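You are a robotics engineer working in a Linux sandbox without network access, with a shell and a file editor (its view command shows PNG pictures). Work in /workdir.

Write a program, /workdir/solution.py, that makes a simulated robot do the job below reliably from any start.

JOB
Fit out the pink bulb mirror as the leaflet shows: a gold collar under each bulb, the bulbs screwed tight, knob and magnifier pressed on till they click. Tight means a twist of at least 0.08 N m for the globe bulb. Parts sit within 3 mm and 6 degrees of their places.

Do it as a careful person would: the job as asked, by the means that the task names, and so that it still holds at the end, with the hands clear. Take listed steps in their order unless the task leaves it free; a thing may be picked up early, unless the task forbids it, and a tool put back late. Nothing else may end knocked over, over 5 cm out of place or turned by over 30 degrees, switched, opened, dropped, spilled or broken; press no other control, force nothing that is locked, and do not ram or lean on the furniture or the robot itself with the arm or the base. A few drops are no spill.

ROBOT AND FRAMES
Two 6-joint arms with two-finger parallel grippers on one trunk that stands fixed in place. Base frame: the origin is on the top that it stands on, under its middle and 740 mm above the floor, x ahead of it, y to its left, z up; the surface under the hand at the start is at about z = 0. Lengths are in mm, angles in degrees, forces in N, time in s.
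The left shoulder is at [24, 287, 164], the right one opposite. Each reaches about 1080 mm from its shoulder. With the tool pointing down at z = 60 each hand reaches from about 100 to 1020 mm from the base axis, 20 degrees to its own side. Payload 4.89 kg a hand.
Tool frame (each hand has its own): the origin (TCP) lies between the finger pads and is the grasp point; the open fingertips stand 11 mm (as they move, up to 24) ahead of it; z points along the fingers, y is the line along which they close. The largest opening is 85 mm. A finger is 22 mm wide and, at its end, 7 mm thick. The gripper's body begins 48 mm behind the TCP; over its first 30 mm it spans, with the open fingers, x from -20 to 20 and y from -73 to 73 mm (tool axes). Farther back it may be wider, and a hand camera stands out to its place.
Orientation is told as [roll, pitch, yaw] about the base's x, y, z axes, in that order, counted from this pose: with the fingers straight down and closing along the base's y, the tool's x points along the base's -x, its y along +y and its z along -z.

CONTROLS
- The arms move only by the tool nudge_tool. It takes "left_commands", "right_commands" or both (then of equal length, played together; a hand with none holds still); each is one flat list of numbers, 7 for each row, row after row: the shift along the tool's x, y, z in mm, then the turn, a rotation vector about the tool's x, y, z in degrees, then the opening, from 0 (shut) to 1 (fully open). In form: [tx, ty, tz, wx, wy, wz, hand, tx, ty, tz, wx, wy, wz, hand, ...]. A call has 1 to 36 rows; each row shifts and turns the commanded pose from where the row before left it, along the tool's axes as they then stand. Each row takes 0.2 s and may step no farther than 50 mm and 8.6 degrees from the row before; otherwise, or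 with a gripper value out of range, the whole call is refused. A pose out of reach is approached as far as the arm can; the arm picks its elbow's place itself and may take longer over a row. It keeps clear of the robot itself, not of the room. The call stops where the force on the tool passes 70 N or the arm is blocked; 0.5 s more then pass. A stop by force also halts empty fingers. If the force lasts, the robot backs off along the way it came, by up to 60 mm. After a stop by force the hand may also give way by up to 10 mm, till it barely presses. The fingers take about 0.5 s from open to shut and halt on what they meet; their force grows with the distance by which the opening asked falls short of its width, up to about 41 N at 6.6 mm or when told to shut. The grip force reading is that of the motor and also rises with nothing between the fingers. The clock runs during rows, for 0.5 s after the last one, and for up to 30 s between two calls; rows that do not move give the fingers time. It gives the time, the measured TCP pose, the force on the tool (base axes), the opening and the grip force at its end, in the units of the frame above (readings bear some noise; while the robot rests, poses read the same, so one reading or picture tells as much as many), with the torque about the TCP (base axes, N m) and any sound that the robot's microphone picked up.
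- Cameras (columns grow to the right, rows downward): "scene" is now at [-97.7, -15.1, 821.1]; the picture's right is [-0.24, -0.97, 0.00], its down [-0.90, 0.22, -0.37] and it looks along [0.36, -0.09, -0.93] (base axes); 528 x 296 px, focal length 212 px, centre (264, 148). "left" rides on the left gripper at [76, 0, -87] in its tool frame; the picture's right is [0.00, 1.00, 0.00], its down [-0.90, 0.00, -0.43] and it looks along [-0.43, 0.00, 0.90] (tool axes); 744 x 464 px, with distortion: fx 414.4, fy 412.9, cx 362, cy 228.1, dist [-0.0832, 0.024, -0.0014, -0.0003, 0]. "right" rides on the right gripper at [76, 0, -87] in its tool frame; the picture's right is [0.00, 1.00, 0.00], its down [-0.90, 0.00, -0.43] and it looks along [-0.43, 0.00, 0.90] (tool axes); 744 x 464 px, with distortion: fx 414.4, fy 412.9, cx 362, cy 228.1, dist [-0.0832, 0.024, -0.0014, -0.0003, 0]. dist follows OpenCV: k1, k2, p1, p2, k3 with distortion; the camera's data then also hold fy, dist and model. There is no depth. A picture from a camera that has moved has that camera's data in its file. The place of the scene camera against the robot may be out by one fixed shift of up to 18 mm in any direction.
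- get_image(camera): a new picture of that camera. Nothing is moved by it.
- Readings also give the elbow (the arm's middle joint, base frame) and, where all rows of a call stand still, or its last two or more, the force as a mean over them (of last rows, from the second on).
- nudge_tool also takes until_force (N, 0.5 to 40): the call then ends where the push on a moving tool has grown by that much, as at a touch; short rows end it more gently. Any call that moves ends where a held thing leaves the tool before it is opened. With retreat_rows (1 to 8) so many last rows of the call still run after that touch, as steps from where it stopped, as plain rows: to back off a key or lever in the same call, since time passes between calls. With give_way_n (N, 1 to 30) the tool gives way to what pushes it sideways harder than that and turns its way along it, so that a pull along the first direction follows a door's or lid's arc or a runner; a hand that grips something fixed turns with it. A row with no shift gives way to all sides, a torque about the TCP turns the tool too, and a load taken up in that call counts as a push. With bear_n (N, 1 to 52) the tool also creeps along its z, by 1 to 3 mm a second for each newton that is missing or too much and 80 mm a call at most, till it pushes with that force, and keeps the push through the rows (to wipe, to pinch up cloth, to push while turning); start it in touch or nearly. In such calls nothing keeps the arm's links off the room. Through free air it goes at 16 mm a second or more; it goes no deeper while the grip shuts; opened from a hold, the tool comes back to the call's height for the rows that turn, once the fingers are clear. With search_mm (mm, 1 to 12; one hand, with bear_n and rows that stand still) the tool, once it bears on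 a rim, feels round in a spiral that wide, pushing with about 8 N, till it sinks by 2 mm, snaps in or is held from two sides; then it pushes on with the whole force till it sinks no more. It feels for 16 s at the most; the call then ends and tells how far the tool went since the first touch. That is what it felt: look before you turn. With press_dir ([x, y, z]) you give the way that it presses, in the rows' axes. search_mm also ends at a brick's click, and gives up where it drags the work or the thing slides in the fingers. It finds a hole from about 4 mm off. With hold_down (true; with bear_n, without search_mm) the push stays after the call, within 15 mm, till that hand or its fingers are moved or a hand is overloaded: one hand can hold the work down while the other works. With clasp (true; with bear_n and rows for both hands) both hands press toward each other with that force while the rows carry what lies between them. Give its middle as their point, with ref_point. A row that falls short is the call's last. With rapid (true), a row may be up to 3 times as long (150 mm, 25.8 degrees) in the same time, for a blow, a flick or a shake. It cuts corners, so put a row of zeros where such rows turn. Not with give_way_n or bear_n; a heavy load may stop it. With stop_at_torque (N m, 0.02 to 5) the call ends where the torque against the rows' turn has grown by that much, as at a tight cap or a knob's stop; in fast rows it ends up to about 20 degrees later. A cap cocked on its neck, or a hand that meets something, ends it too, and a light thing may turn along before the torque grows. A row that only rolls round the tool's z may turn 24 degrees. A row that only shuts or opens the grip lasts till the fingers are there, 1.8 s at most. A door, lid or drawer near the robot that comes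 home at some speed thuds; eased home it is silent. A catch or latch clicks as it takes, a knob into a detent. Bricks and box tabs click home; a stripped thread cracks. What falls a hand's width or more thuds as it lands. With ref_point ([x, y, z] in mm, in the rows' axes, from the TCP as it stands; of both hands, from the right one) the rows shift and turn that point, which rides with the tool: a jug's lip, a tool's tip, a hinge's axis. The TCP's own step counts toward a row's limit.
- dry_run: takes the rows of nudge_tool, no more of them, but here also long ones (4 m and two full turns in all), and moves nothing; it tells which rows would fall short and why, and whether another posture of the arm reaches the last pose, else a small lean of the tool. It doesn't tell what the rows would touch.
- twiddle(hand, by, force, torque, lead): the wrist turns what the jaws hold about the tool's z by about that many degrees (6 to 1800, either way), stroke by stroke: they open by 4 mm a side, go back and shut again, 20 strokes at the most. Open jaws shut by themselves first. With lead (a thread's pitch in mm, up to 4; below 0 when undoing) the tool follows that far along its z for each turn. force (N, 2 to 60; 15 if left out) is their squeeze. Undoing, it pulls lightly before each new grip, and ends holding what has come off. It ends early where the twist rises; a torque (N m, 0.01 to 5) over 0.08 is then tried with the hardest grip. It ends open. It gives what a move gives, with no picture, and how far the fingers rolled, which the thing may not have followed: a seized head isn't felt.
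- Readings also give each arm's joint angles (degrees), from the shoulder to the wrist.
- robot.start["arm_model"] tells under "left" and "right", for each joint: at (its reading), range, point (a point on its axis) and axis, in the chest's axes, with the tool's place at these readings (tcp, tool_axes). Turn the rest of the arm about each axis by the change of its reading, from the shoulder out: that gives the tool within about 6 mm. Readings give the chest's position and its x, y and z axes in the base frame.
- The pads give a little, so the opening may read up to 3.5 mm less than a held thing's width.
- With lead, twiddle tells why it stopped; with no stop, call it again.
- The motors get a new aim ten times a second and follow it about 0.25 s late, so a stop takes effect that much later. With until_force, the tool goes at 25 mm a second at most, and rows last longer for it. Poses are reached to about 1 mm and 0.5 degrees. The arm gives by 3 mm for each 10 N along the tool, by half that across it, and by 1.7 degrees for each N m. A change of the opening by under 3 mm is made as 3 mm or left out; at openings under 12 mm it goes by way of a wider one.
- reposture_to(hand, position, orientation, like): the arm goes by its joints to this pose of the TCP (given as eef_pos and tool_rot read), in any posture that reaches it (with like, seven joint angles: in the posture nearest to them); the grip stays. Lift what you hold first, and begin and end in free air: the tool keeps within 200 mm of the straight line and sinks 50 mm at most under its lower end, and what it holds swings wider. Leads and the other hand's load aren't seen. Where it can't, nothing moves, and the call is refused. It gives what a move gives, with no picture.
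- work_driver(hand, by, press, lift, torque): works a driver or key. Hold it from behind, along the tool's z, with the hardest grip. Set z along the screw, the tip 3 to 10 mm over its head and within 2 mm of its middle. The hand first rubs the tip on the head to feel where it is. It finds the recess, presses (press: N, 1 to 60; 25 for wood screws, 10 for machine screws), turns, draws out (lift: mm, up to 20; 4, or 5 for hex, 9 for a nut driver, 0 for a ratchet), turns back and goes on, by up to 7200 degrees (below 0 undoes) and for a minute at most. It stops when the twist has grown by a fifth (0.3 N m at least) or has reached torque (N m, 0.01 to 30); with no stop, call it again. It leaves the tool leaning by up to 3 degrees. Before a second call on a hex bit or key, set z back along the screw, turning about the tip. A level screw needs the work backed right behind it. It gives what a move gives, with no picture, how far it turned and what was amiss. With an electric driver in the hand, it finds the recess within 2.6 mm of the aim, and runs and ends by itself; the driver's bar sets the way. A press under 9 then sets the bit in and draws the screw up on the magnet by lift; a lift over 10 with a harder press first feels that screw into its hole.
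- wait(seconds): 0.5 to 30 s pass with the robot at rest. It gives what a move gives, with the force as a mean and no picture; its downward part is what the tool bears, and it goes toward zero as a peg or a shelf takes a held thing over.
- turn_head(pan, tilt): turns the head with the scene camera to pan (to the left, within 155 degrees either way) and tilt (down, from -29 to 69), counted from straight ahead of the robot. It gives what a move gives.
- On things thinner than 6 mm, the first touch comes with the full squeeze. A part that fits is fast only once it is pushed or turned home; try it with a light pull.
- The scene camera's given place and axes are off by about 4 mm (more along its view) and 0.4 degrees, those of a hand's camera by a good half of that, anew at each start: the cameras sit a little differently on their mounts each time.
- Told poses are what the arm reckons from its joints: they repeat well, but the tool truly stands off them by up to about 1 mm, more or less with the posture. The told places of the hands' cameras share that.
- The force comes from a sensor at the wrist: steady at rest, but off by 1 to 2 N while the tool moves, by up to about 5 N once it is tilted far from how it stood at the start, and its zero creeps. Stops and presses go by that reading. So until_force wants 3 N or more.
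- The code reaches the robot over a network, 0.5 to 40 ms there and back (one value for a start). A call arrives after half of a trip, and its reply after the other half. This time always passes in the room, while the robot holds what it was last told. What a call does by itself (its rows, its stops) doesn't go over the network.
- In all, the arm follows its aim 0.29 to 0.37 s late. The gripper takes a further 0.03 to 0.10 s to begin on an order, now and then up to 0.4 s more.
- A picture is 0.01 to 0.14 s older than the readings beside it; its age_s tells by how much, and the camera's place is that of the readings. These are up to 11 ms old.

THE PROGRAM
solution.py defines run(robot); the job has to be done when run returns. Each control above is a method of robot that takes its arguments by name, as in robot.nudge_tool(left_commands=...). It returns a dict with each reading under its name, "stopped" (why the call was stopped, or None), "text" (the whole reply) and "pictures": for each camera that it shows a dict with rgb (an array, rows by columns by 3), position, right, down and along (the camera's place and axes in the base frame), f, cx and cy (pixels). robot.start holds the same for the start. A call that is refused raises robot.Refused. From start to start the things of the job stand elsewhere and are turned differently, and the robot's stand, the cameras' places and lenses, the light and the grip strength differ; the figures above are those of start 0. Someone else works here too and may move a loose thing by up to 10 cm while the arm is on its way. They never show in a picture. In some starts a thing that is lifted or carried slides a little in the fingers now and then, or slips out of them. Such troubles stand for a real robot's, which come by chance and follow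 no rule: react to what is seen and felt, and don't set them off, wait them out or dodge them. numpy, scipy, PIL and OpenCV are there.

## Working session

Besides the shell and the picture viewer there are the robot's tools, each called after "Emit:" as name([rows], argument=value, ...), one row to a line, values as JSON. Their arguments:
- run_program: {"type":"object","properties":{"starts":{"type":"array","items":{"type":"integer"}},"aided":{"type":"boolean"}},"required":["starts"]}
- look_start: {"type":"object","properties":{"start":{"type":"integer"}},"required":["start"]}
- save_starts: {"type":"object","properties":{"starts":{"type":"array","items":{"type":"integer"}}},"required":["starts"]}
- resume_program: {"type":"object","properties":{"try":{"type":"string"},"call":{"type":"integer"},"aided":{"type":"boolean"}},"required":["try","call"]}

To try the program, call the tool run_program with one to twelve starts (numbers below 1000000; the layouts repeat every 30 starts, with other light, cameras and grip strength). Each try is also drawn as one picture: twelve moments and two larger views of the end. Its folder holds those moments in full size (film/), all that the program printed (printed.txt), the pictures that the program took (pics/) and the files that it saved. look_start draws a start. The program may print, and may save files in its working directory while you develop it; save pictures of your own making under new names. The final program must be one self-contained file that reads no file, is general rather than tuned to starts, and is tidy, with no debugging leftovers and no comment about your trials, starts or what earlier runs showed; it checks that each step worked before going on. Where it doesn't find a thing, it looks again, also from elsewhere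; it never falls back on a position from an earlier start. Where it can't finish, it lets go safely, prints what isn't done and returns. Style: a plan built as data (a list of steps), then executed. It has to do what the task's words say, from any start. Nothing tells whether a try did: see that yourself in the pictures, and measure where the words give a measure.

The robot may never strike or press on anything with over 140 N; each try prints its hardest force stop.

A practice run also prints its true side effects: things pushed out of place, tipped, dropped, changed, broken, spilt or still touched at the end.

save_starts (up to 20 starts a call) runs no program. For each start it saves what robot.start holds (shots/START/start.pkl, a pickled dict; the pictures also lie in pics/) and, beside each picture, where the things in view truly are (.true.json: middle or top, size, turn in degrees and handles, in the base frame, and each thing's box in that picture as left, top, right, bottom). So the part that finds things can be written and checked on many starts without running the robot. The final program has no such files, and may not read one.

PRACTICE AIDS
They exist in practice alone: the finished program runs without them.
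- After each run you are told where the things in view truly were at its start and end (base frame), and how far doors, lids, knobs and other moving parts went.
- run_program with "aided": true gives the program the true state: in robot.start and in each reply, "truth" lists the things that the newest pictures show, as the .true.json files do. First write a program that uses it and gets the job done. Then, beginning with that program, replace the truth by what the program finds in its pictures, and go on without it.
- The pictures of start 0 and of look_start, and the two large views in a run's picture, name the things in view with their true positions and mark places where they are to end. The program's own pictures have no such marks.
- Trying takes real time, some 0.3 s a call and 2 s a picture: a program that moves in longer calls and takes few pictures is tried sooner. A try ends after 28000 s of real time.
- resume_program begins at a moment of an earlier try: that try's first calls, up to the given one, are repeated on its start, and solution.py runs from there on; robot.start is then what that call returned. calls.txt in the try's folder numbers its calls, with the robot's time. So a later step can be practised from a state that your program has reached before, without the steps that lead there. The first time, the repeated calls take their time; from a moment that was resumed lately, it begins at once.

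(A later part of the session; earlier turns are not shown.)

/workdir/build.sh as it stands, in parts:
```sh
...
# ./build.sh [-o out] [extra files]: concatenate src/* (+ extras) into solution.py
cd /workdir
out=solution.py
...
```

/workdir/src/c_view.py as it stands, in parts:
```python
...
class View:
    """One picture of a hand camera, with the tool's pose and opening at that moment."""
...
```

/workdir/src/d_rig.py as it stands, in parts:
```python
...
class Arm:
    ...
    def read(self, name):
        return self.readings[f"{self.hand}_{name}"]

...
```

Emit:
run_program(starts=[5,13,3,10,12,18,21,22,23,27,28,29], aided=true)

```text
start 5: the program ran to its end; ended at 162 s after 134 calls; force stops 0; side effects: none; picture: runs/012_start5/film.png
truly, at the start (base frame, mm): mirror frame middle [250.0, -93.0, 26.0], turned 104.0 degrees; bulb collar middle [167.0, 148.0, 7.0], turned 28.0 degrees; bulb collar middle [404.0, 259.0, 7.0], turned -88.0 degrees; bulb collar middle [195.0, 253.0, 7.0], turned -143.0 degrees; bulb collar middle [457.0, 187.0, 7.0], turned 146.0 degrees; bulb collar middle [467.0, 98.0, 7.0], turned -111.0 degrees; globe bulb middle [276.0, -385.0, 17.0], turned -38.0 degrees; globe bulb middle [436.0, -386.0, 18.0], turned 33.0 degrees; globe bulb middle [463.0, -141.0, 17.0], turned -88.0 degrees; globe bulb middle [328.0, -481.0, 17.0], turned -43.0 degrees; dimmer knob middle [306.0, 165.0, 10.0], turned 110.0 degrees; round magnifier middle [541.0, 269.0, 7.0], turned -10.0 degrees; mirror leaflet middle [624.0, -80.0, 133.0], turned -92.0 degrees; bulb rack middle [355.0, -320.0, 15.0], turned -90.0 degrees; grommet cover middle [417.0, 375.0, 7.0], turned -90.0 degrees; cable grommet middle [437.0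, 455.0, 10.0], turned -90.0 degrees
truly, at the end (base frame, mm): mirror frame middle [250.0, -93.0, 26.0], turned 104.0 degrees; globe bulb middle [192.0, -384.0, 17.0], turned 48.0 degrees; globe bulb middle [276.0, -385.0, 17.0], turned -38.0 degrees; globe bulb middle [436.0, -386.0, 18.0], turned 33.0 degrees; globe bulb middle [463.0, -141.0, 17.0], turned -88.0 degrees; globe bulb middle [328.0, -481.0, 17.0], turned -43.0 degrees; bulb rack middle [355.0, -320.0, 15.0], turned -90.0 degrees; knob box middle [185.0, -805.0, 18.0], turned -4.0 degrees
right 70.1 35.47409224510193
part:globe bulb:328:-481 the left hand finds no clear way
part:globe bulb:192:-384 the left hand finds no clear way
left 161.4 85.71082091331482

start 13: the program ran to its end; ended at 172 s after 130 calls; force stops 0; side effects: none; picture: runs/012_start13/film.png
truly, at the start (base frame, mm): mirror frame middle [335.0, -33.0, 26.0], turned -88.0 degrees; bulb collar middle [339.0, 193.0, 7.0], turned 147.0 degrees; bulb collar middle [431.0, 173.0, 7.0], turned 13.0 degrees; bulb collar middle [334.0, 284.0, 7.0], turned 57.0 degrees; bulb collar middle [212.0, 299.0, 7.0], turned -114.0 degrees; bulb collar middle [121.0, 65.0, 7.0], turned -114.0 degrees; globe bulb middle [301.0, -335.0, 18.0], turned -20.0 degrees; globe bulb middle [337.0, -212.0, 30.0], turned 46.0 degrees; globe bulb middle [482.0, -344.0, 17.0], turned -31.0 degrees; globe bulb middle [68.0, -148.0, 17.0], turned -4.0 degrees; globe bulb middle [379.0, -398.0, 17.0], turned -36.0 degrees; dimmer knob middle [631.0, 269.0, 10.0], turned -137.0 degrees; round magnifier middle [525.0, 383.0, 7.0], turned 82.0 degrees; mirror leaflet middle [625.0, -15.0, 133.0], turned -92.0 degrees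; grommet cover middle [417.0, 425.0, 7.0], turned -90.0 degrees; bulb rack middle [355.0, -270.0, 15.0], turned -90.0 degrees
truly, at the end (base frame, mm): mirror frame middle [335.0, -33.0, 26.0], turned -88.0 degrees; bulb collar middle [339.0, 193.0, 7.0], turned 147.0 degrees; bulb collar middle [431.0, 173.0, 7.0], turned 13.0 degrees; bulb collar middle [334.0, 284.0, 7.0], turned 57.0 degrees; bulb collar middle [212.0, 299.0, 7.0], turned -114.0 degrees; bulb collar middle [121.0, 65.0, 7.0], turned -114.0 degrees; globe bulb middle [301.0, -335.0, 18.0], turned -20.0 degrees; globe bulb middle [337.0, -212.0, 30.0], turned 46.0 degrees; globe bulb middle [482.0, -344.0, 17.0], turned -31.0 degrees; globe bulb middle [68.0, -148.0, 17.0], turned -4.0 degrees; globe bulb middle [379.0, -398.0, 17.0], turned -36.0 degrees; dimmer knob middle [631.0, 269.0, 10.0], turned -137.0 degrees; round magnifier middle [525.0, 383.0, 7.0], turned 82.0 degrees; grommet cover middle [417.0, 425.0, 7.0], turned -90.0 degrees; cable grommet middle [437.0, 505.0, 10.0], turned -90.0 degrees; nylon roller middle [352.0, 445.0, 4.0], turned -90.0 degrees
right 73.3 35.4307701587677
left 172.1 83.74704027175903

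start 3: the program ran to its end; ended at 173 s after 129 calls; force stops 0; side effects: none; picture: runs/012_start3/film.png
truly, at the start (base frame, mm): mirror frame middle [304.0, 49.0, 26.0], turned -90.0 degrees; bulb collar middle [58.0, 263.0, 7.0], turned 35.0 degrees; bulb collar middle [482.0, 336.0, 7.0], turned 73.0 degrees; bulb collar middle [257.0, 291.0, 7.0], turned -44.0 degrees; bulb collar middle [351.0, 323.0, 7.0], turned -7.0 degrees; globe bulb middle [548.0, -227.0, 17.0], turned 37.0 degrees; globe bulb middle [292.0, -262.0, 17.0], turned -63.0 degrees; globe bulb middle [83.0, -253.0, 17.0], turned 151.0 degrees; globe bulb middle [120.0, 72.0, 17.0], turned 71.0 degrees; globe bulb middle [398.0, -231.0, 17.0], turned 152.0 degrees; dimmer knob middle [371.0, 414.0, 10.0], turned -54.0 degrees; round magnifier middle [254.0, 392.0, 7.0], turned -171.0 degrees; mirror leaflet middle [574.0, 75.0, 133.0], turned -90.0 degrees; grommet cover middle [367.0, 525.0, 7.0], turned -90.0 degrees; bulb rack middle [305.0, -170.0, 15.0], turned -90.0 degrees
truly, at the end (base frame, mm): mirror frame middle [304.0, 49.0, 26.0], turned -90.0 degrees; bulb collar middle [58.0, 263.0, 7.0], turned 35.0 degrees; bulb collar middle [161.0, 292.0, 7.0], turned -53.0 degrees; bulb collar middle [482.0, 336.0, 7.0], turned 73.0 degrees; bulb collar middle [257.0, 291.0, 7.0], turned -44.0 degrees; bulb collar middle [351.0, 323.0, 7.0], turned -7.0 degrees; globe bulb middle [548.0, -227.0, 17.0], turned 37.0 degrees; globe bulb middle [292.0, -262.0, 17.0], turned -63.0 degrees; globe bulb middle [83.0, -253.0, 17.0], turned 151.0 degrees; globe bulb middle [120.0, 72.0, 17.0], turned 71.0 degrees; globe bulb middle [398.0, -231.0, 17.0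], turned 152.0 degrees; dimmer knob middle [371.0, 414.0, 10.0], turned -54.0 degrees; round magnifier middle [254.0, 392.0, 7.0], turned -171.0 degrees; nylon roller middle [302.0, 490.0, 4.0], turned -90.0 degrees; grommet cover middle [367.0, 525.0, 7.0], turned -90.0 degrees; nylon roller middle [302.0, 545.0, 4.0], turned -90.0 degrees
right 87.8 41.04293251037598
left 173.1 84.699551820755

start 10: the program ran to its end; ended at 173 s after 129 calls; force stops 0; side effects: none; picture: runs/012_start10/film.png
truly, at the start (base frame, mm): mirror frame middle [241.0, 34.0, 26.0], turned 168.0 degrees; bulb collar middle [259.0, 277.0, 7.0], turned -96.0 degrees; bulb collar middle [405.0, 336.0, 7.0], turned 39.0 degrees; bulb collar middle [597.0, 338.0, 7.0], turned -93.0 degrees; bulb collar middle [129.0, 242.0, 7.0], turned 74.0 degrees; bulb collar middle [497.0, 375.0, 7.0], turned -110.0 degrees; globe bulb middle [476.0, -147.0, 17.0], turned -79.0 degrees; globe bulb middle [239.0, -220.0, 46.0], turned -18.0 degrees; globe bulb middle [124.0, -209.0, 17.0], turned 170.0 degrees; globe bulb middle [416.0, -300.0, 17.0], turned 180.0 degrees; globe bulb middle [290.0, -349.0, 17.0], turned -98.0 degrees; dimmer knob middle [274.0, 384.0, 10.0], turned 15.0 degrees; round magnifier middle [471.0, 200.0, 7.0], turned -61.0 degrees; mirror leaflet middle [624.0, 25.0, 133.0], turned -90.0 degrees; grommet cover middle [417.0, 475.0, 7.0], turned -90.0 degrees; bulb rack middle [355.0, -220.0, 15.0], turned -90.0 degrees
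truly, at the end (base frame, mm): mirror frame middle [241.0, 34.0, 26.0], turned 168.0 degrees; bulb collar middle [259.0, 277.0, 7.0], turned -96.0 degrees; bulb collar middle [405.0, 336.0, 7.0], turned 39.0 degrees; bulb collar middle [129.0, 242.0, 7.0], turned 74.0 degrees; bulb collar middle [497.0, 375.0, 7.0], turned -110.0 degrees; globe bulb middle [476.0, -147.0, 17.0], turned -79.0 degrees; globe bulb middle [239.0, -220.0, 46.0], turned -18.0 degrees; globe bulb middle [124.0, -209.0, 17.0], turned 170.0 degrees; globe bulb middle [416.0, -300.0, 17.0], turned 180.0 degrees; globe bulb middle [290.0, -349.0, 17.0], turned -98.0 degrees; dimmer knob middle [274.0, 384.0, 10.0], turned 15.0 degrees; round magnifier middle [471.0, 200.0, 7.0], turned -61.0 degrees; mirror leaflet middle [624.0, 25.0, 133.0], turned -90.0 degrees; grommet cover middle [417.0, 475.0, 7.0], turned -90.0 degrees; cable grommet middle [437.0, 555.0, 10.0], turned -90.0 degrees; pin block middle [302.0, 560.0, 10.0], turned -90.0 degrees
right 79.7 39.823140382766724
left 173.4 86.7596378326416

start 12: the program ran to its end; ended at 177 s after 129 calls; force stops 0; side effects: none; picture: runs/012_start12/film.png
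truly, at the start (base frame, mm): mirror frame middle [219.0, -50.0, 26.0], turned 176.0 degrees; bulb collar middle [347.0, 223.0, 7.0], turned -83.0 degrees; bulb collar middle [430.0, 185.0, 7.0], turned 138.0 degrees; bulb collar middle [272.0, 248.0, 7.0], turned -118.0 degrees; bulb collar middle [326.0, 342.0, 7.0], turned -90.0 degrees; bulb collar middle [412.0, 340.0, 7.0], turned 100.0 degrees; globe bulb middle [189.0, -270.0, 46.0], turned -90.0 degrees; globe bulb middle [346.0, -381.0, 17.0], turned 7.0 degrees; globe bulb middle [305.0, -270.0, 46.0], turned -90.0 degrees; globe bulb middle [467.0, -292.0, 17.0], turned -82.0 degrees; dimmer knob middle [203.0, 268.0, 10.0], turned -139.0 degrees; round magnifier middle [521.0, 300.0, 7.0], turned 110.0 degrees; mirror leaflet middle [574.0, -25.0, 133.0], turned -90.0 degrees; grommet cover middle [367.0, 425.0, 7.0], turned -90.0 degrees; nylon roller middle [302.0, 390.0, 4.0], turned -90.0 degrees; bulb rack middle [305.0, -270.0, 15.0], turned -90.0 degrees
truly, at the end (base frame, mm): mirror frame middle [219.0, -50.0, 26.0], turned 176.0 degrees; bulb collar middle [272.0, 248.0, 7.0], turned -118.0 degrees; globe bulb middle [189.0, -270.0, 46.0], turned -90.0 degrees; globe bulb middle [346.0, -381.0, 17.0], turned 7.0 degrees; globe bulb middle [77.0, -283.0, 17.0], turned 46.0 degrees; dimmer knob middle [203.0, 268.0, 10.0], turned -139.0 degrees; bulb rack middle [305.0, -270.0, 15.0], turned -90.0 degrees
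right 76.3 36.20390510559082
left 177.3 88.14186501502991

start 18: the program ran to its end; ended at 168 s after 130 calls; force stops 0; side effects: none; picture: runs/012_start18/film.png
truly, at the start (base frame, mm): mirror frame middle [334.0, 17.0, 26.0], turned -92.0 degrees; bulb collar middle [327.0, 252.0, 7.0], turned -166.0 degrees; bulb collar middle [328.0, 373.0, 7.0], turned -31.0 degrees; bulb collar middle [252.0, 278.0, 7.0], turned 66.0 degrees; bulb collar middle [469.0, 378.0, 7.0], turned 109.0 degrees; bulb collar middle [400.0, 221.0, 7.0], turned 95.0 degrees; globe bulb middle [123.0, -50.0, 17.0], turned -147.0 degrees; globe bulb middle [447.0, -163.0, 31.0], turned -49.0 degrees; globe bulb middle [138.0, -138.0, 17.0], turned 132.0 degrees; globe bulb middle [166.0, -283.0, 17.0], turned -2.0 degrees; globe bulb middle [485.0, -361.0, 17.0], turned -52.0 degrees; dimmer knob middle [566.0, 299.0, 10.0], turned -161.0 degrees; round magnifier middle [476.0, 274.0, 7.0], turned -92.0 degrees; mirror leaflet middle [624.0, 25.0, 133.0], turned -90.0 degrees; bulb rack middle [355.0, -220.0, 15.0], turned -90.0 degrees; grommet cover middle [417.0, 475.0, 7.0], turned -90.0 degrees
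truly, at the end (base frame, mm): mirror frame middle [334.0, 17.0, 26.0], turned -92.0 degrees; bulb collar middle [327.0, 252.0, 7.0], turned -166.0 degrees; bulb collar middle [328.0, 373.0, 7.0], turned -31.0 degrees; bulb collar middle [252.0, 278.0, 7.0], turned 66.0 degrees; bulb collar middle [469.0, 378.0, 7.0], turned 109.0 degrees; bulb collar middle [400.0, 221.0, 7.0], turned 95.0 degrees; globe bulb middle [123.0, -50.0, 17.0], turned -147.0 degrees; globe bulb middle [447.0, -163.0, 31.0], turned -49.0 degrees; globe bulb middle [138.0, -138.0, 17.0], turned 132.0 degrees; globe bulb middle [166.0, -283.0, 17.0], turned -2.0 degrees; globe bulb middle [485.0, -361.0, 17.0], turned -52.0 degrees; dimmer knob middle [566.0, 299.0, 10.0], turned -161.0 degrees; round magnifier middle [476.0, 274.0, 7.0], turned -92.0 degrees; nylon roller middle [352.0, 440.0, 4.0], turned -90.0 degrees; grommet cover middle [417.0, 475.0, 7.0], turned -90.0 degrees; brass cam lock middle [292.0, 440.0, 5.0], turned 110.0 degrees
right 84.2 40.65847873687744
left 167.7 82.10097217559814

start 21: the program ran to its end; ended at 178 s after 123 calls; force stops 0; side effects: none; picture: runs/012_start21/film.png
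truly, at the start (base frame, mm): mirror frame middle [330.0, 75.0, 26.0], turned -90.0 degrees; bulb collar middle [40.0, 272.0, 7.0], turned 53.0 degrees; bulb collar middle [298.0, 297.0, 7.0], turned -96.0 degrees; bulb collar middle [415.0, 318.0, 7.0], turned 102.0 degrees; globe bulb middle [287.0, -112.0, 17.0], turned 49.0 degrees; globe bulb middle [557.0, -226.0, 17.0], turned -92.0 degrees; globe bulb middle [357.0, -117.0, 17.0], turned -168.0 degrees; globe bulb middle [197.0, -265.0, 17.0], turned -156.0 degrees; globe bulb middle [471.0, -170.0, 46.0], turned -90.0 degrees; round magnifier middle [617.0, 381.0, 7.0], turned 160.0 degrees; mirror leaflet middle [611.0, 94.0, 133.0], turned -90.0 degrees; bulb rack middle [355.0, -170.0, 15.0], turned -90.0 degrees; hardware leaflet middle [606.0, 830.0, 133.0], turned -90.0 degrees; pin block middle [302.0, 610.0, 10.0], turned -90.0 degrees
truly, at the end (base frame, mm): mirror frame middle [330.0, 75.0, 26.0], turned -90.0 degrees; bulb collar middle [40.0, 272.0, 7.0], turned 53.0 degrees; bulb collar middle [298.0, 297.0, 7.0], turned -96.0 degrees; bulb collar middle [415.0, 318.0, 7.0], turned 102.0 degrees; globe bulb middle [287.0, -112.0, 17.0], turned 49.0 degrees; globe bulb middle [557.0, -226.0, 17.0], turned -92.0 degrees; globe bulb middle [357.0, -117.0, 17.0], turned -168.0 degrees; globe bulb middle [197.0, -265.0, 17.0], turned -156.0 degrees; globe bulb middle [471.0, -170.0, 46.0], turned -90.0 degrees; dimmer knob middle [476.0, 418.0, 10.0], turned -49.0 degrees; round magnifier middle [617.0, 381.0, 7.0], turned 160.0 degrees; mirror leaflet middle [611.0, 94.0, 133.0], turned -90.0 degrees; pin block middle [302.0, 610.0, 10.0], turned -90.0 degrees
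right 102.0 52.93284749984741
part:dimmer knob:476:418 the left hand finds no clear way
left 177.9 83.76310229301453

start 22: the program ran to its end; ended at 177 s after 130 calls; force stops 0; side effects: none; picture: runs/012_start22/film.png
truly, at the start (base frame, mm): mirror frame middle [254.0, 5.0, 26.0], turned -158.0 degrees; bulb collar middle [215.0, 227.0, 7.0], turned -2.0 degrees; bulb collar middle [449.0, 261.0, 7.0], turned -80.0 degrees; bulb collar middle [224.0, 305.0, 7.0], turned 106.0 degrees; bulb collar middle [330.0, 259.0, 7.0], turned -14.0 degrees; globe bulb middle [239.0, -220.0, 46.0], turned -90.0 degrees; globe bulb middle [419.0, -286.0, 17.0], turned -118.0 degrees; globe bulb middle [374.0, -344.0, 17.0], turned 0.0 degrees; globe bulb middle [510.0, -349.0, 17.0], turned -33.0 degrees; globe bulb middle [183.0, -319.0, 17.0], turned -115.0 degrees; dimmer knob middle [488.0, 323.0, 10.0], turned -149.0 degrees; round magnifier middle [325.0, 377.0, 7.0], turned -12.0 degrees; mirror leaflet middle [612.0, 38.0, 133.0], turned -91.0 degrees; bulb rack middle [355.0, -220.0, 15.0], turned -90.0 degrees; grommet cover middle [417.0, 475.0, 7.0], turned -90.0 degrees
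truly, at the end (base frame, mm): mirror frame middle [254.0, 5.0, 26.0], turned -158.0 degrees; bulb collar middle [215.0, 227.0, 7.0], turned -2.0 degrees; bulb collar middle [449.0, 261.0, 7.0], turned -80.0 degrees; bulb collar middle [224.0, 305.0, 7.0], turned 106.0 degrees; bulb collar middle [330.0, 259.0, 7.0], turned -14.0 degrees; globe bulb middle [239.0, -220.0, 46.0], turned -90.0 degrees; globe bulb middle [419.0, -286.0, 17.0], turned -118.0 degrees; globe bulb middle [374.0, -344.0, 17.0], turned 0.0 degrees; globe bulb middle [510.0, -349.0, 17.0], turned -33.0 degrees; globe bulb middle [183.0, -319.0, 17.0], turned -115.0 degrees; dimmer knob middle [488.0, 323.0, 10.0], turned -149.0 degrees; round magnifier middle [325.0, 377.0, 7.0], turned -12.0 degrees; grommet cover middle [417.0, 475.0, 7.0], turned -90.0 degrees; brass cam lock middle [292.0, 440.0, 5.0], turned 110.0 degrees; cable grommet middle [437.0, 555.0, 10.0], turned -90.0 degrees; brass cam lock middle [237.0, 440.0, 5.0], turned -155.0 degrees
right 95.7 48.04774045944214
left 177.3 83.9207820892334

start 23: the program ran to its end; ended at 163 s after 129 calls; force stops 0; side effects: none; picture: runs/012_start23/film.png
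truly, at the start (base frame, mm): mirror frame middle [330.0, -75.0, 26.0], turned -90.0 degrees; bulb collar middle [318.0, 152.0, 7.0], turned 113.0 degrees; bulb collar middle [61.0, 82.0, 7.0], turned 176.0 degrees; bulb collar middle [442.0, 315.0, 7.0], turned -90.0 degrees; bulb collar middle [168.0, 209.0, 7.0], turned -92.0 degrees; bulb collar middle [483.0, 117.0, 7.0], turned -5.0 degrees; globe bulb middle [559.0, -349.0, 17.0], turned -47.0 degrees; globe bulb middle [80.0, -258.0, 17.0], turned 141.0 degrees; globe bulb middle [327.0, -254.0, 17.0], turned -21.0 degrees; globe bulb middle [217.0, -285.0, 46.0], turned -86.0 degrees; globe bulb middle [367.0, -378.0, 17.0], turned -150.0 degrees; dimmer knob middle [421.0, 108.0, 10.0], turned -137.0 degrees; round magnifier middle [452.0, 209.0, 7.0], turned -135.0 degrees; mirror leaflet middle [624.0, -54.0, 133.0], turned -90.0 degrees; bulb rack middle [355.0, -320.0, 15.0], turned -90.0 degrees; grommet cover middle [417.0, 375.0, 7.0], turned -90.0 degrees
truly, at the end (base frame, mm): mirror frame middle [330.0, -75.0, 26.0], turned -90.0 degrees; bulb collar middle [318.0, 152.0, 7.0], turned 113.0 degrees; bulb collar middle [61.0, 82.0, 7.0], turned 176.0 degrees; bulb collar middle [442.0, 315.0, 7.0], turned -90.0 degrees; bulb collar middle [168.0, 209.0, 7.0], turned -92.0 degrees; bulb collar middle [483.0, 117.0, 7.0], turned -5.0 degrees; globe bulb middle [559.0, -349.0, 17.0], turned -47.0 degrees; globe bulb middle [80.0, -258.0, 17.0], turned 141.0 degrees; globe bulb middle [327.0, -254.0, 17.0], turned -21.0 degrees; globe bulb middle [217.0, -285.0, 46.0], turned -86.0 degrees; globe bulb middle [367.0, -378.0, 17.0], turned -150.0 degrees; dimmer knob middle [421.0, 108.0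, 10.0], turned -137.0 degrees; round magnifier middle [452.0, 209.0, 7.0], turned -135.0 degrees; grommet cover middle [417.0, 375.0, 7.0], turned -90.0 degrees; cable grommet middle [437.0, 455.0, 10.0], turned -90.0 degrees; pin block middle [302.0, 460.0, 10.0], turned -90.0 degrees
right 67.5 36.041062355041504
left 162.8 83.49468421936035

start 27: the program ran to its end; ended at 176 s after 129 calls; force stops 0; side effects: none; picture: runs/012_start27/film.png
truly, at the start (base frame, mm): mirror frame middle [341.0, 19.0, 26.0], turned -90.0 degrees; bulb collar middle [250.0, 247.0, 7.0], turned 12.0 degrees; bulb collar middle [64.0, 101.0, 7.0], turned -11.0 degrees; bulb collar middle [326.0, 251.0, 7.0], turned 0.0 degrees; bulb collar middle [657.0, 271.0, 7.0], turned -33.0 degrees; bulb collar middle [539.0, 216.0, 7.0], turned -55.0 degrees; globe bulb middle [303.0, -297.0, 17.0], turned -51.0 degrees; globe bulb middle [476.0, -310.0, 17.0], turned 172.0 degrees; globe bulb middle [155.0, 113.0, 17.0], turned -116.0 degrees; globe bulb middle [184.0, -327.0, 17.0], turned 138.0 degrees; globe bulb middle [416.0, -161.0, 28.0], turned -74.0 degrees; dimmer knob middle [353.0, 372.0, 10.0], turned 123.0 degrees; round magnifier middle [188.0, 361.0, 7.0], turned 165.0 degrees; mirror leaflet middle [628.0, -40.0, 133.0], turned -90.0 degrees; bulb rack middle [355.0, -220.0, 15.0], turned -90.0 degrees; grommet cover middle [417.0, 475.0, 7.0], turned -90.0 degrees
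truly, at the end (base frame, mm): mirror frame middle [341.0, 19.0, 26.0], turned -90.0 degrees; bulb collar middle [250.0, 247.0, 7.0], turned 12.0 degrees; bulb collar middle [64.0, 101.0, 7.0], turned -11.0 degrees; bulb collar middle [326.0, 251.0, 7.0], turned 0.0 degrees; bulb collar middle [657.0, 271.0, 7.0], turned -33.0 degrees; bulb collar middle [539.0, 216.0, 7.0], turned -55.0 degrees; globe bulb middle [303.0, -297.0, 17.0], turned -51.0 degrees; globe bulb middle [476.0, -310.0, 17.0], turned 172.0 degrees; globe bulb middle [155.0, 113.0, 17.0], turned -116.0 degrees; globe bulb middle [184.0, -327.0, 17.0], turned 138.0 degrees; globe bulb middle [416.0, -161.0, 28.0], turned -74.0 degrees; dimmer knob middle [353.0, 372.0, 10.0], turned 123.0 degrees; round magnifier middle [188.0, 361.0, 7.0], turned 165.0 degrees; nylon roller middle [352.0, 440.0, 4.0], turned -90.0 degrees; brass cam lock middle [292.0, 440.0, 5.0], turned 110.0 degrees; grommet cover middle [417.0, 475.0, 7.0], turned -90.0 degrees
right 78.2 39.04331016540527
part:bulb collar:657:271 the left hand finds no clear way
left 176.0 85.49006199836731

start 28: the program ran to its end; ended at 157 s after 136 calls; force stops 0; side effects: none; picture: runs/012_start28/film.png
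truly, at the start (base frame, mm): mirror frame middle [330.0, -75.0, 26.0], turned -90.0 degrees; bulb collar middle [338.0, 147.0, 7.0], turned -11.0 degrees; bulb collar middle [449.0, 205.0, 7.0], turned -46.0 degrees; bulb collar middle [506.0, 337.0, 7.0], turned 176.0 degrees; bulb collar middle [328.0, 241.0, 7.0], turned -180.0 degrees; bulb collar middle [569.0, 182.0, 7.0], turned 9.0 degrees; globe bulb middle [124.0, -123.0, 17.0], turned 127.0 degrees; globe bulb middle [381.0, -436.0, 17.0], turned 24.0 degrees; globe bulb middle [205.0, -430.0, 17.0], turned 37.0 degrees; globe bulb middle [28.0, -163.0, 17.0], turned 96.0 degrees; globe bulb middle [627.0, -376.0, 17.0], turned -79.0 degrees; dimmer knob middle [499.0, 57.0, 10.0], turned -98.0 degrees; round magnifier middle [458.0, 129.0, 7.0], turned 9.0 degrees; mirror leaflet middle [634.0, -85.0, 133.0], turned -90.0 degrees; grommet cover middle [417.0, 375.0, 7.0], turned -90.0 degrees; bulb rack middle [355.0, -320.0, 15.0], turned -90.0 degrees
truly, at the end (base frame, mm): mirror frame middle [330.0, -75.0, 26.0], turned -90.0 degrees; bulb collar middle [338.0, 147.0, 7.0], turned -11.0 degrees; bulb collar middle [449.0, 205.0, 7.0], turned -46.0 degrees; bulb collar middle [506.0, 337.0, 7.0], turned 176.0 degrees; bulb collar middle [328.0, 241.0, 7.0], turned -180.0 degrees; bulb collar middle [569.0, 182.0, 7.0], turned 9.0 degrees; globe bulb middle [124.0, -123.0, 17.0], turned 127.0 degrees; globe bulb middle [381.0, -436.0, 17.0], turned 24.0 degrees; globe bulb middle [205.0, -430.0, 17.0], turned 37.0 degrees; globe bulb middle [28.0, -163.0, 17.0], turned 96.0 degrees; globe bulb middle [627.0, -376.0, 17.0], turned -79.0 degrees; dimmer knob middle [499.0, 57.0, 10.0], turned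 -98.0 degrees; round magnifier middle [458.0, 129.0, 7.0], turned 9.0 degrees; grommet cover middle [417.0, 375.0, 7.0], turned -90.0 degrees; mirror leaflet middle [634.0, -85.0, 133.0], turned -90.0 degrees; cable grommet middle [437.0, 455.0, 10.0], turned -90.0 degrees
right 58.8 28.287400245666504
part:globe bulb:205:-430 the left hand finds no clear way
left 156.6 81.2626359462738

start 29: the program ran to its end; ended at 186 s after 131 calls; force stops 0; side effects: none; picture: runs/012_start29/film.png
truly, at the start (base frame, mm): mirror frame middle [320.0, -55.0, 26.0], turned -89.0 degrees; bulb collar middle [473.0, 242.0, 7.0], turned -83.0 degrees; bulb collar middle [297.0, 252.0, 7.0], turned -123.0 degrees; bulb collar middle [104.0, 254.0, 7.0], turned -79.0 degrees; bulb collar middle [385.0, 243.0, 7.0], turned 136.0 degrees; bulb collar middle [357.0, 150.0, 7.0], turned -76.0 degrees; globe bulb middle [57.0, -241.0, 17.0], turned 171.0 degrees; globe bulb middle [255.0, -252.0, 17.0], turned -162.0 degrees; globe bulb middle [412.0, -458.0, 17.0], turned -74.0 degrees; globe bulb middle [410.0, -265.0, 28.0], turned -162.0 degrees; dimmer knob middle [136.0, 142.0, 10.0], turned 137.0 degrees; round magnifier middle [573.0, 223.0, 7.0], turned -11.0 degrees; mirror leaflet middle [607.0, -54.0, 133.0], turned -85.0 degrees; bulb rack middle [355.0, -320.0, 15.0], turned -90.0 degrees; grommet cover middle [417.0, 375.0, 7.0], turned -90.0 degrees
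truly, at the end (base frame, mm): mirror frame middle [320.0, -55.0, 26.0], turned -89.0 degrees; globe bulb middle [232.0, -393.0, 17.0], turned -56.0 degrees; globe bulb middle [57.0, -241.0, 17.0], turned 171.0 degrees; globe bulb middle [255.0, -252.0, 17.0], turned -162.0 degrees; globe bulb middle [412.0, -458.0, 17.0], turned -74.0 degrees; globe bulb middle [410.0, -265.0, 28.0], turned -162.0 degrees; round magnifier middle [573.0, 223.0, 7.0], turned -11.0 degrees; bulb rack middle [355.0, -320.0, 15.0], turned -90.0 degrees
right 81.4 38.85629725456238
left 185.5 89.9173173904419
```

```bash
cd /workdir; cat > dev/ds.py <<'E'
import pickle,glob,cv2,numpy as np,sys
sys.path.insert(0,'/workdir')
np.set_printoptions(precision=2,suppress=True,linewidth=200)
def lib():
    import types
    m=types.ModuleType('sol'); sys.modules['sol']=m
    for f in sorted(glob.glob('/workdir/src/*.py')): exec(compile(open(f).read(),f,'exec'),m.__dict__)
    return m
S=lib()
def path(s): return sorted(glob.glob(f'/workdir/runs/*_start{s}/data.pkl'))[-1]
STARTS=[0,3,5,10,11,12,13,18,21,22,23,27,28,29]
def load(s):
    d=pickle.load(open(path(s),'rb'))
    return d
def view(e,mount=None):
    p=dict(e['picture']); p['rgb']=cv2.imdecode(p['rgb'],1)
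    v=S.View(p,e['tool'],e['opening'],np.eye(4) if mount is None else mount); v.raw=p['rgb']; v.tag=e['tag']; v.hand=e['hand']
    return v
def tile(ims,cols,out,sc=1,labels=None):
    ims=[np.ascontiguousarray(np.clip(i,0,255).astype(np.uint8)) for i in ims]
    ims=[cv2.cvtColor(i,cv2.COLOR_GRAY2RGB) if i.ndim==2 else i for i in ims]
    if sc!=1: ims=[cv2.resize(i,None,fx=sc,fy=sc,interpolation=cv2.INTER_CUBIC if sc>1 else cv2.INTER_AREA) for i in ims]
    if labels:
        for i,l in zip(ims,labels): cv2.putText(i,str(l),(3,13),0,0.45,(0,255,255),1)
    H=max(i.shape[0] for i in ims);W=max(i.shape[1] for i in ims)
    ims=[cv2.copyMakeBorder(i,0,H-i.shape[0],0,W-i.shape[1],0) for i in ims]
    while len(ims)%cols: ims.append(ims[0]*0)
    cv2.imwrite(out,np.vstack([np.hstack(ims[i:i+cols]) for i in range(0,len(ims),cols)])[:,:,::-1])
E
python3 - <<'E'
import sys; sys.path.insert(0,'dev')
from ds import *
ims=[];lab=[]
for s in (28,21):
    for e in load(s)['data']:
        if e['tag'].startswith('survey'): ims.append(view(e).raw); lab.append(f"{s} {e['hand']} {e['tag']}")
tile(ims,4,'view/a.png',0.62,lab)
E
```

```text
(no output)
```

View /workdir/view/a.png

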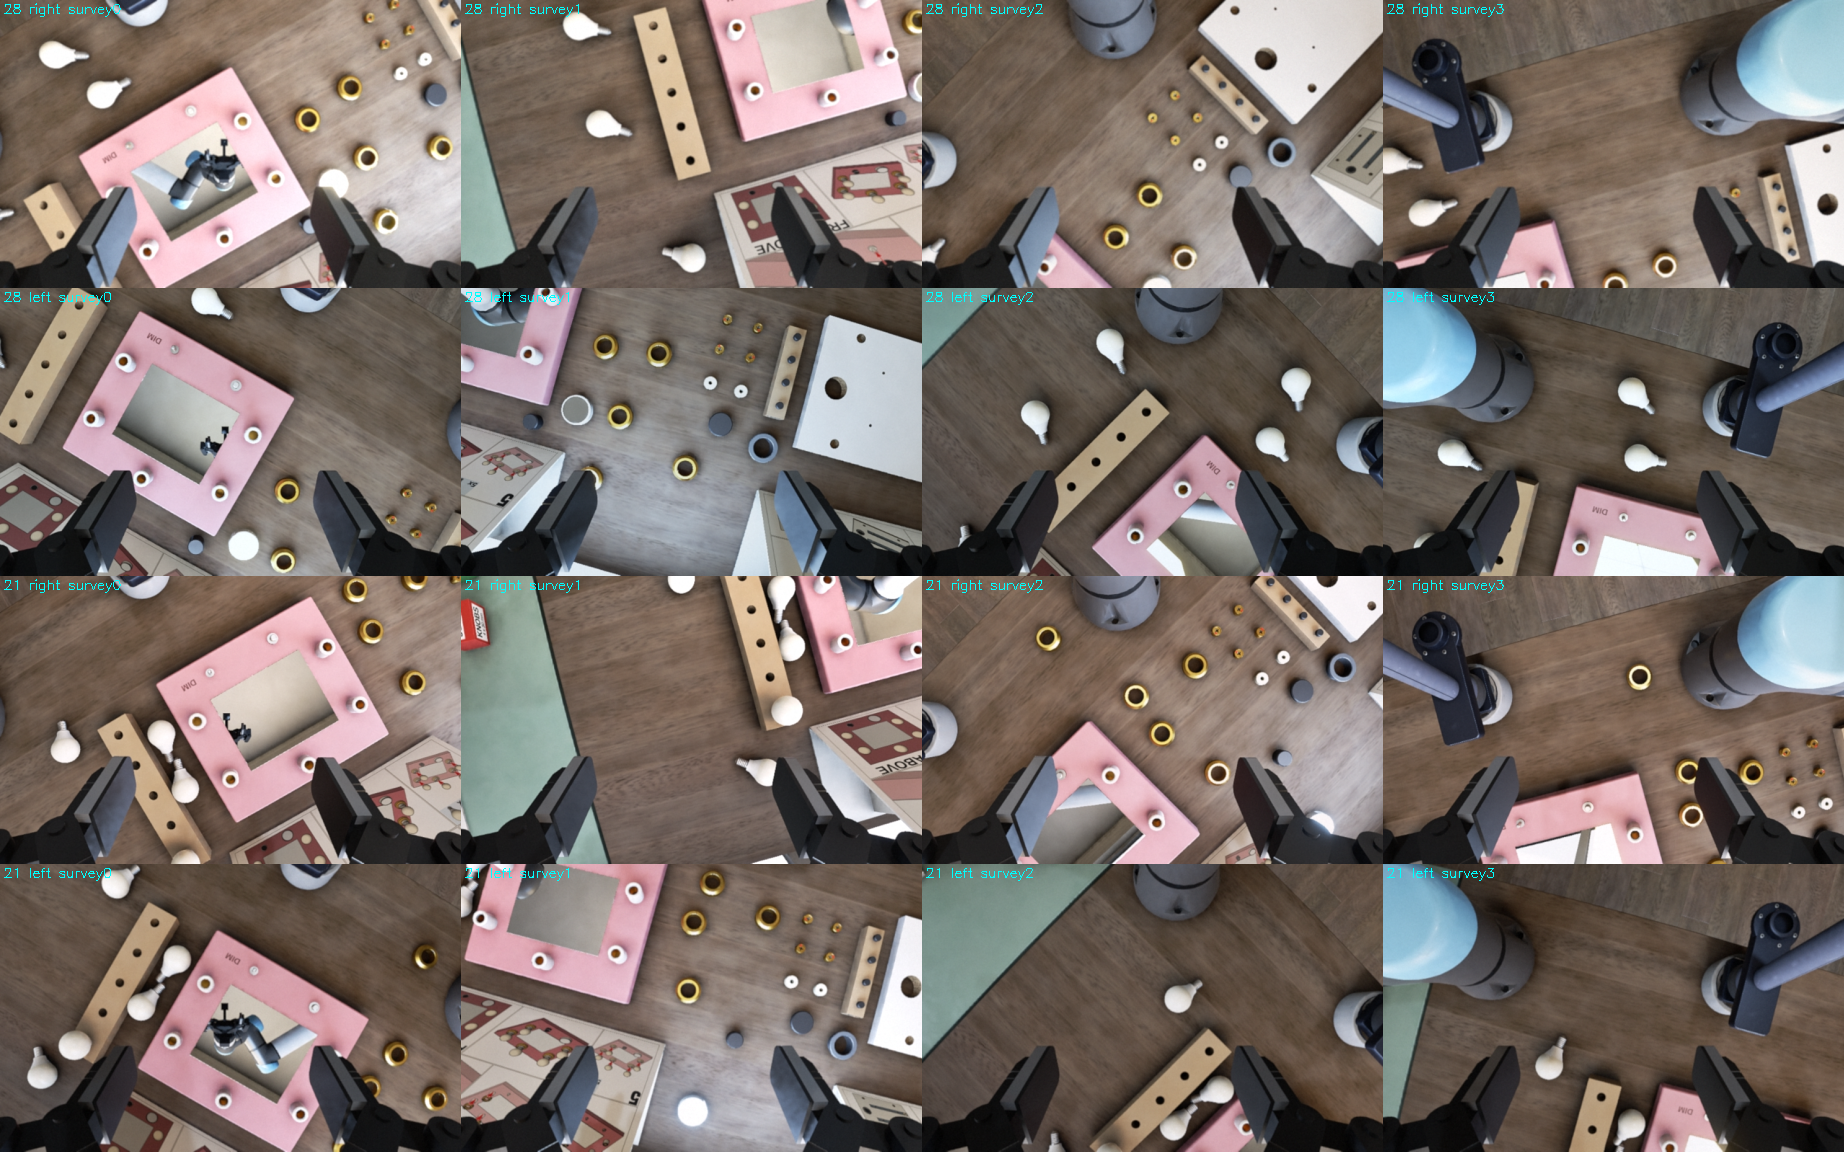

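```bash
cd /workdir; python3 - <<'E'
import sys; sys.path.insert(0,'dev')
from ds import *
ims=[];lab=[]
for s,keys in ((11,['304:-173','385:-212']),(23,['217:-285','327:-254']),(13,['337:-212']),(18,['447:-163']),(21,['287:-112','471:-170']),(27,['416:-161']),(29,['410:-265'])):
    for e in load(s)['data']:
        if any(e['tag'].endswith(k) for k in keys): ims.append(view(e).raw[40:400,150:600]); lab.append(f"{s} {e['hand']} {e['tag']}")
tile(ims,5,'view/a.png',0.8,lab)
E
```

```text
(no output)
```

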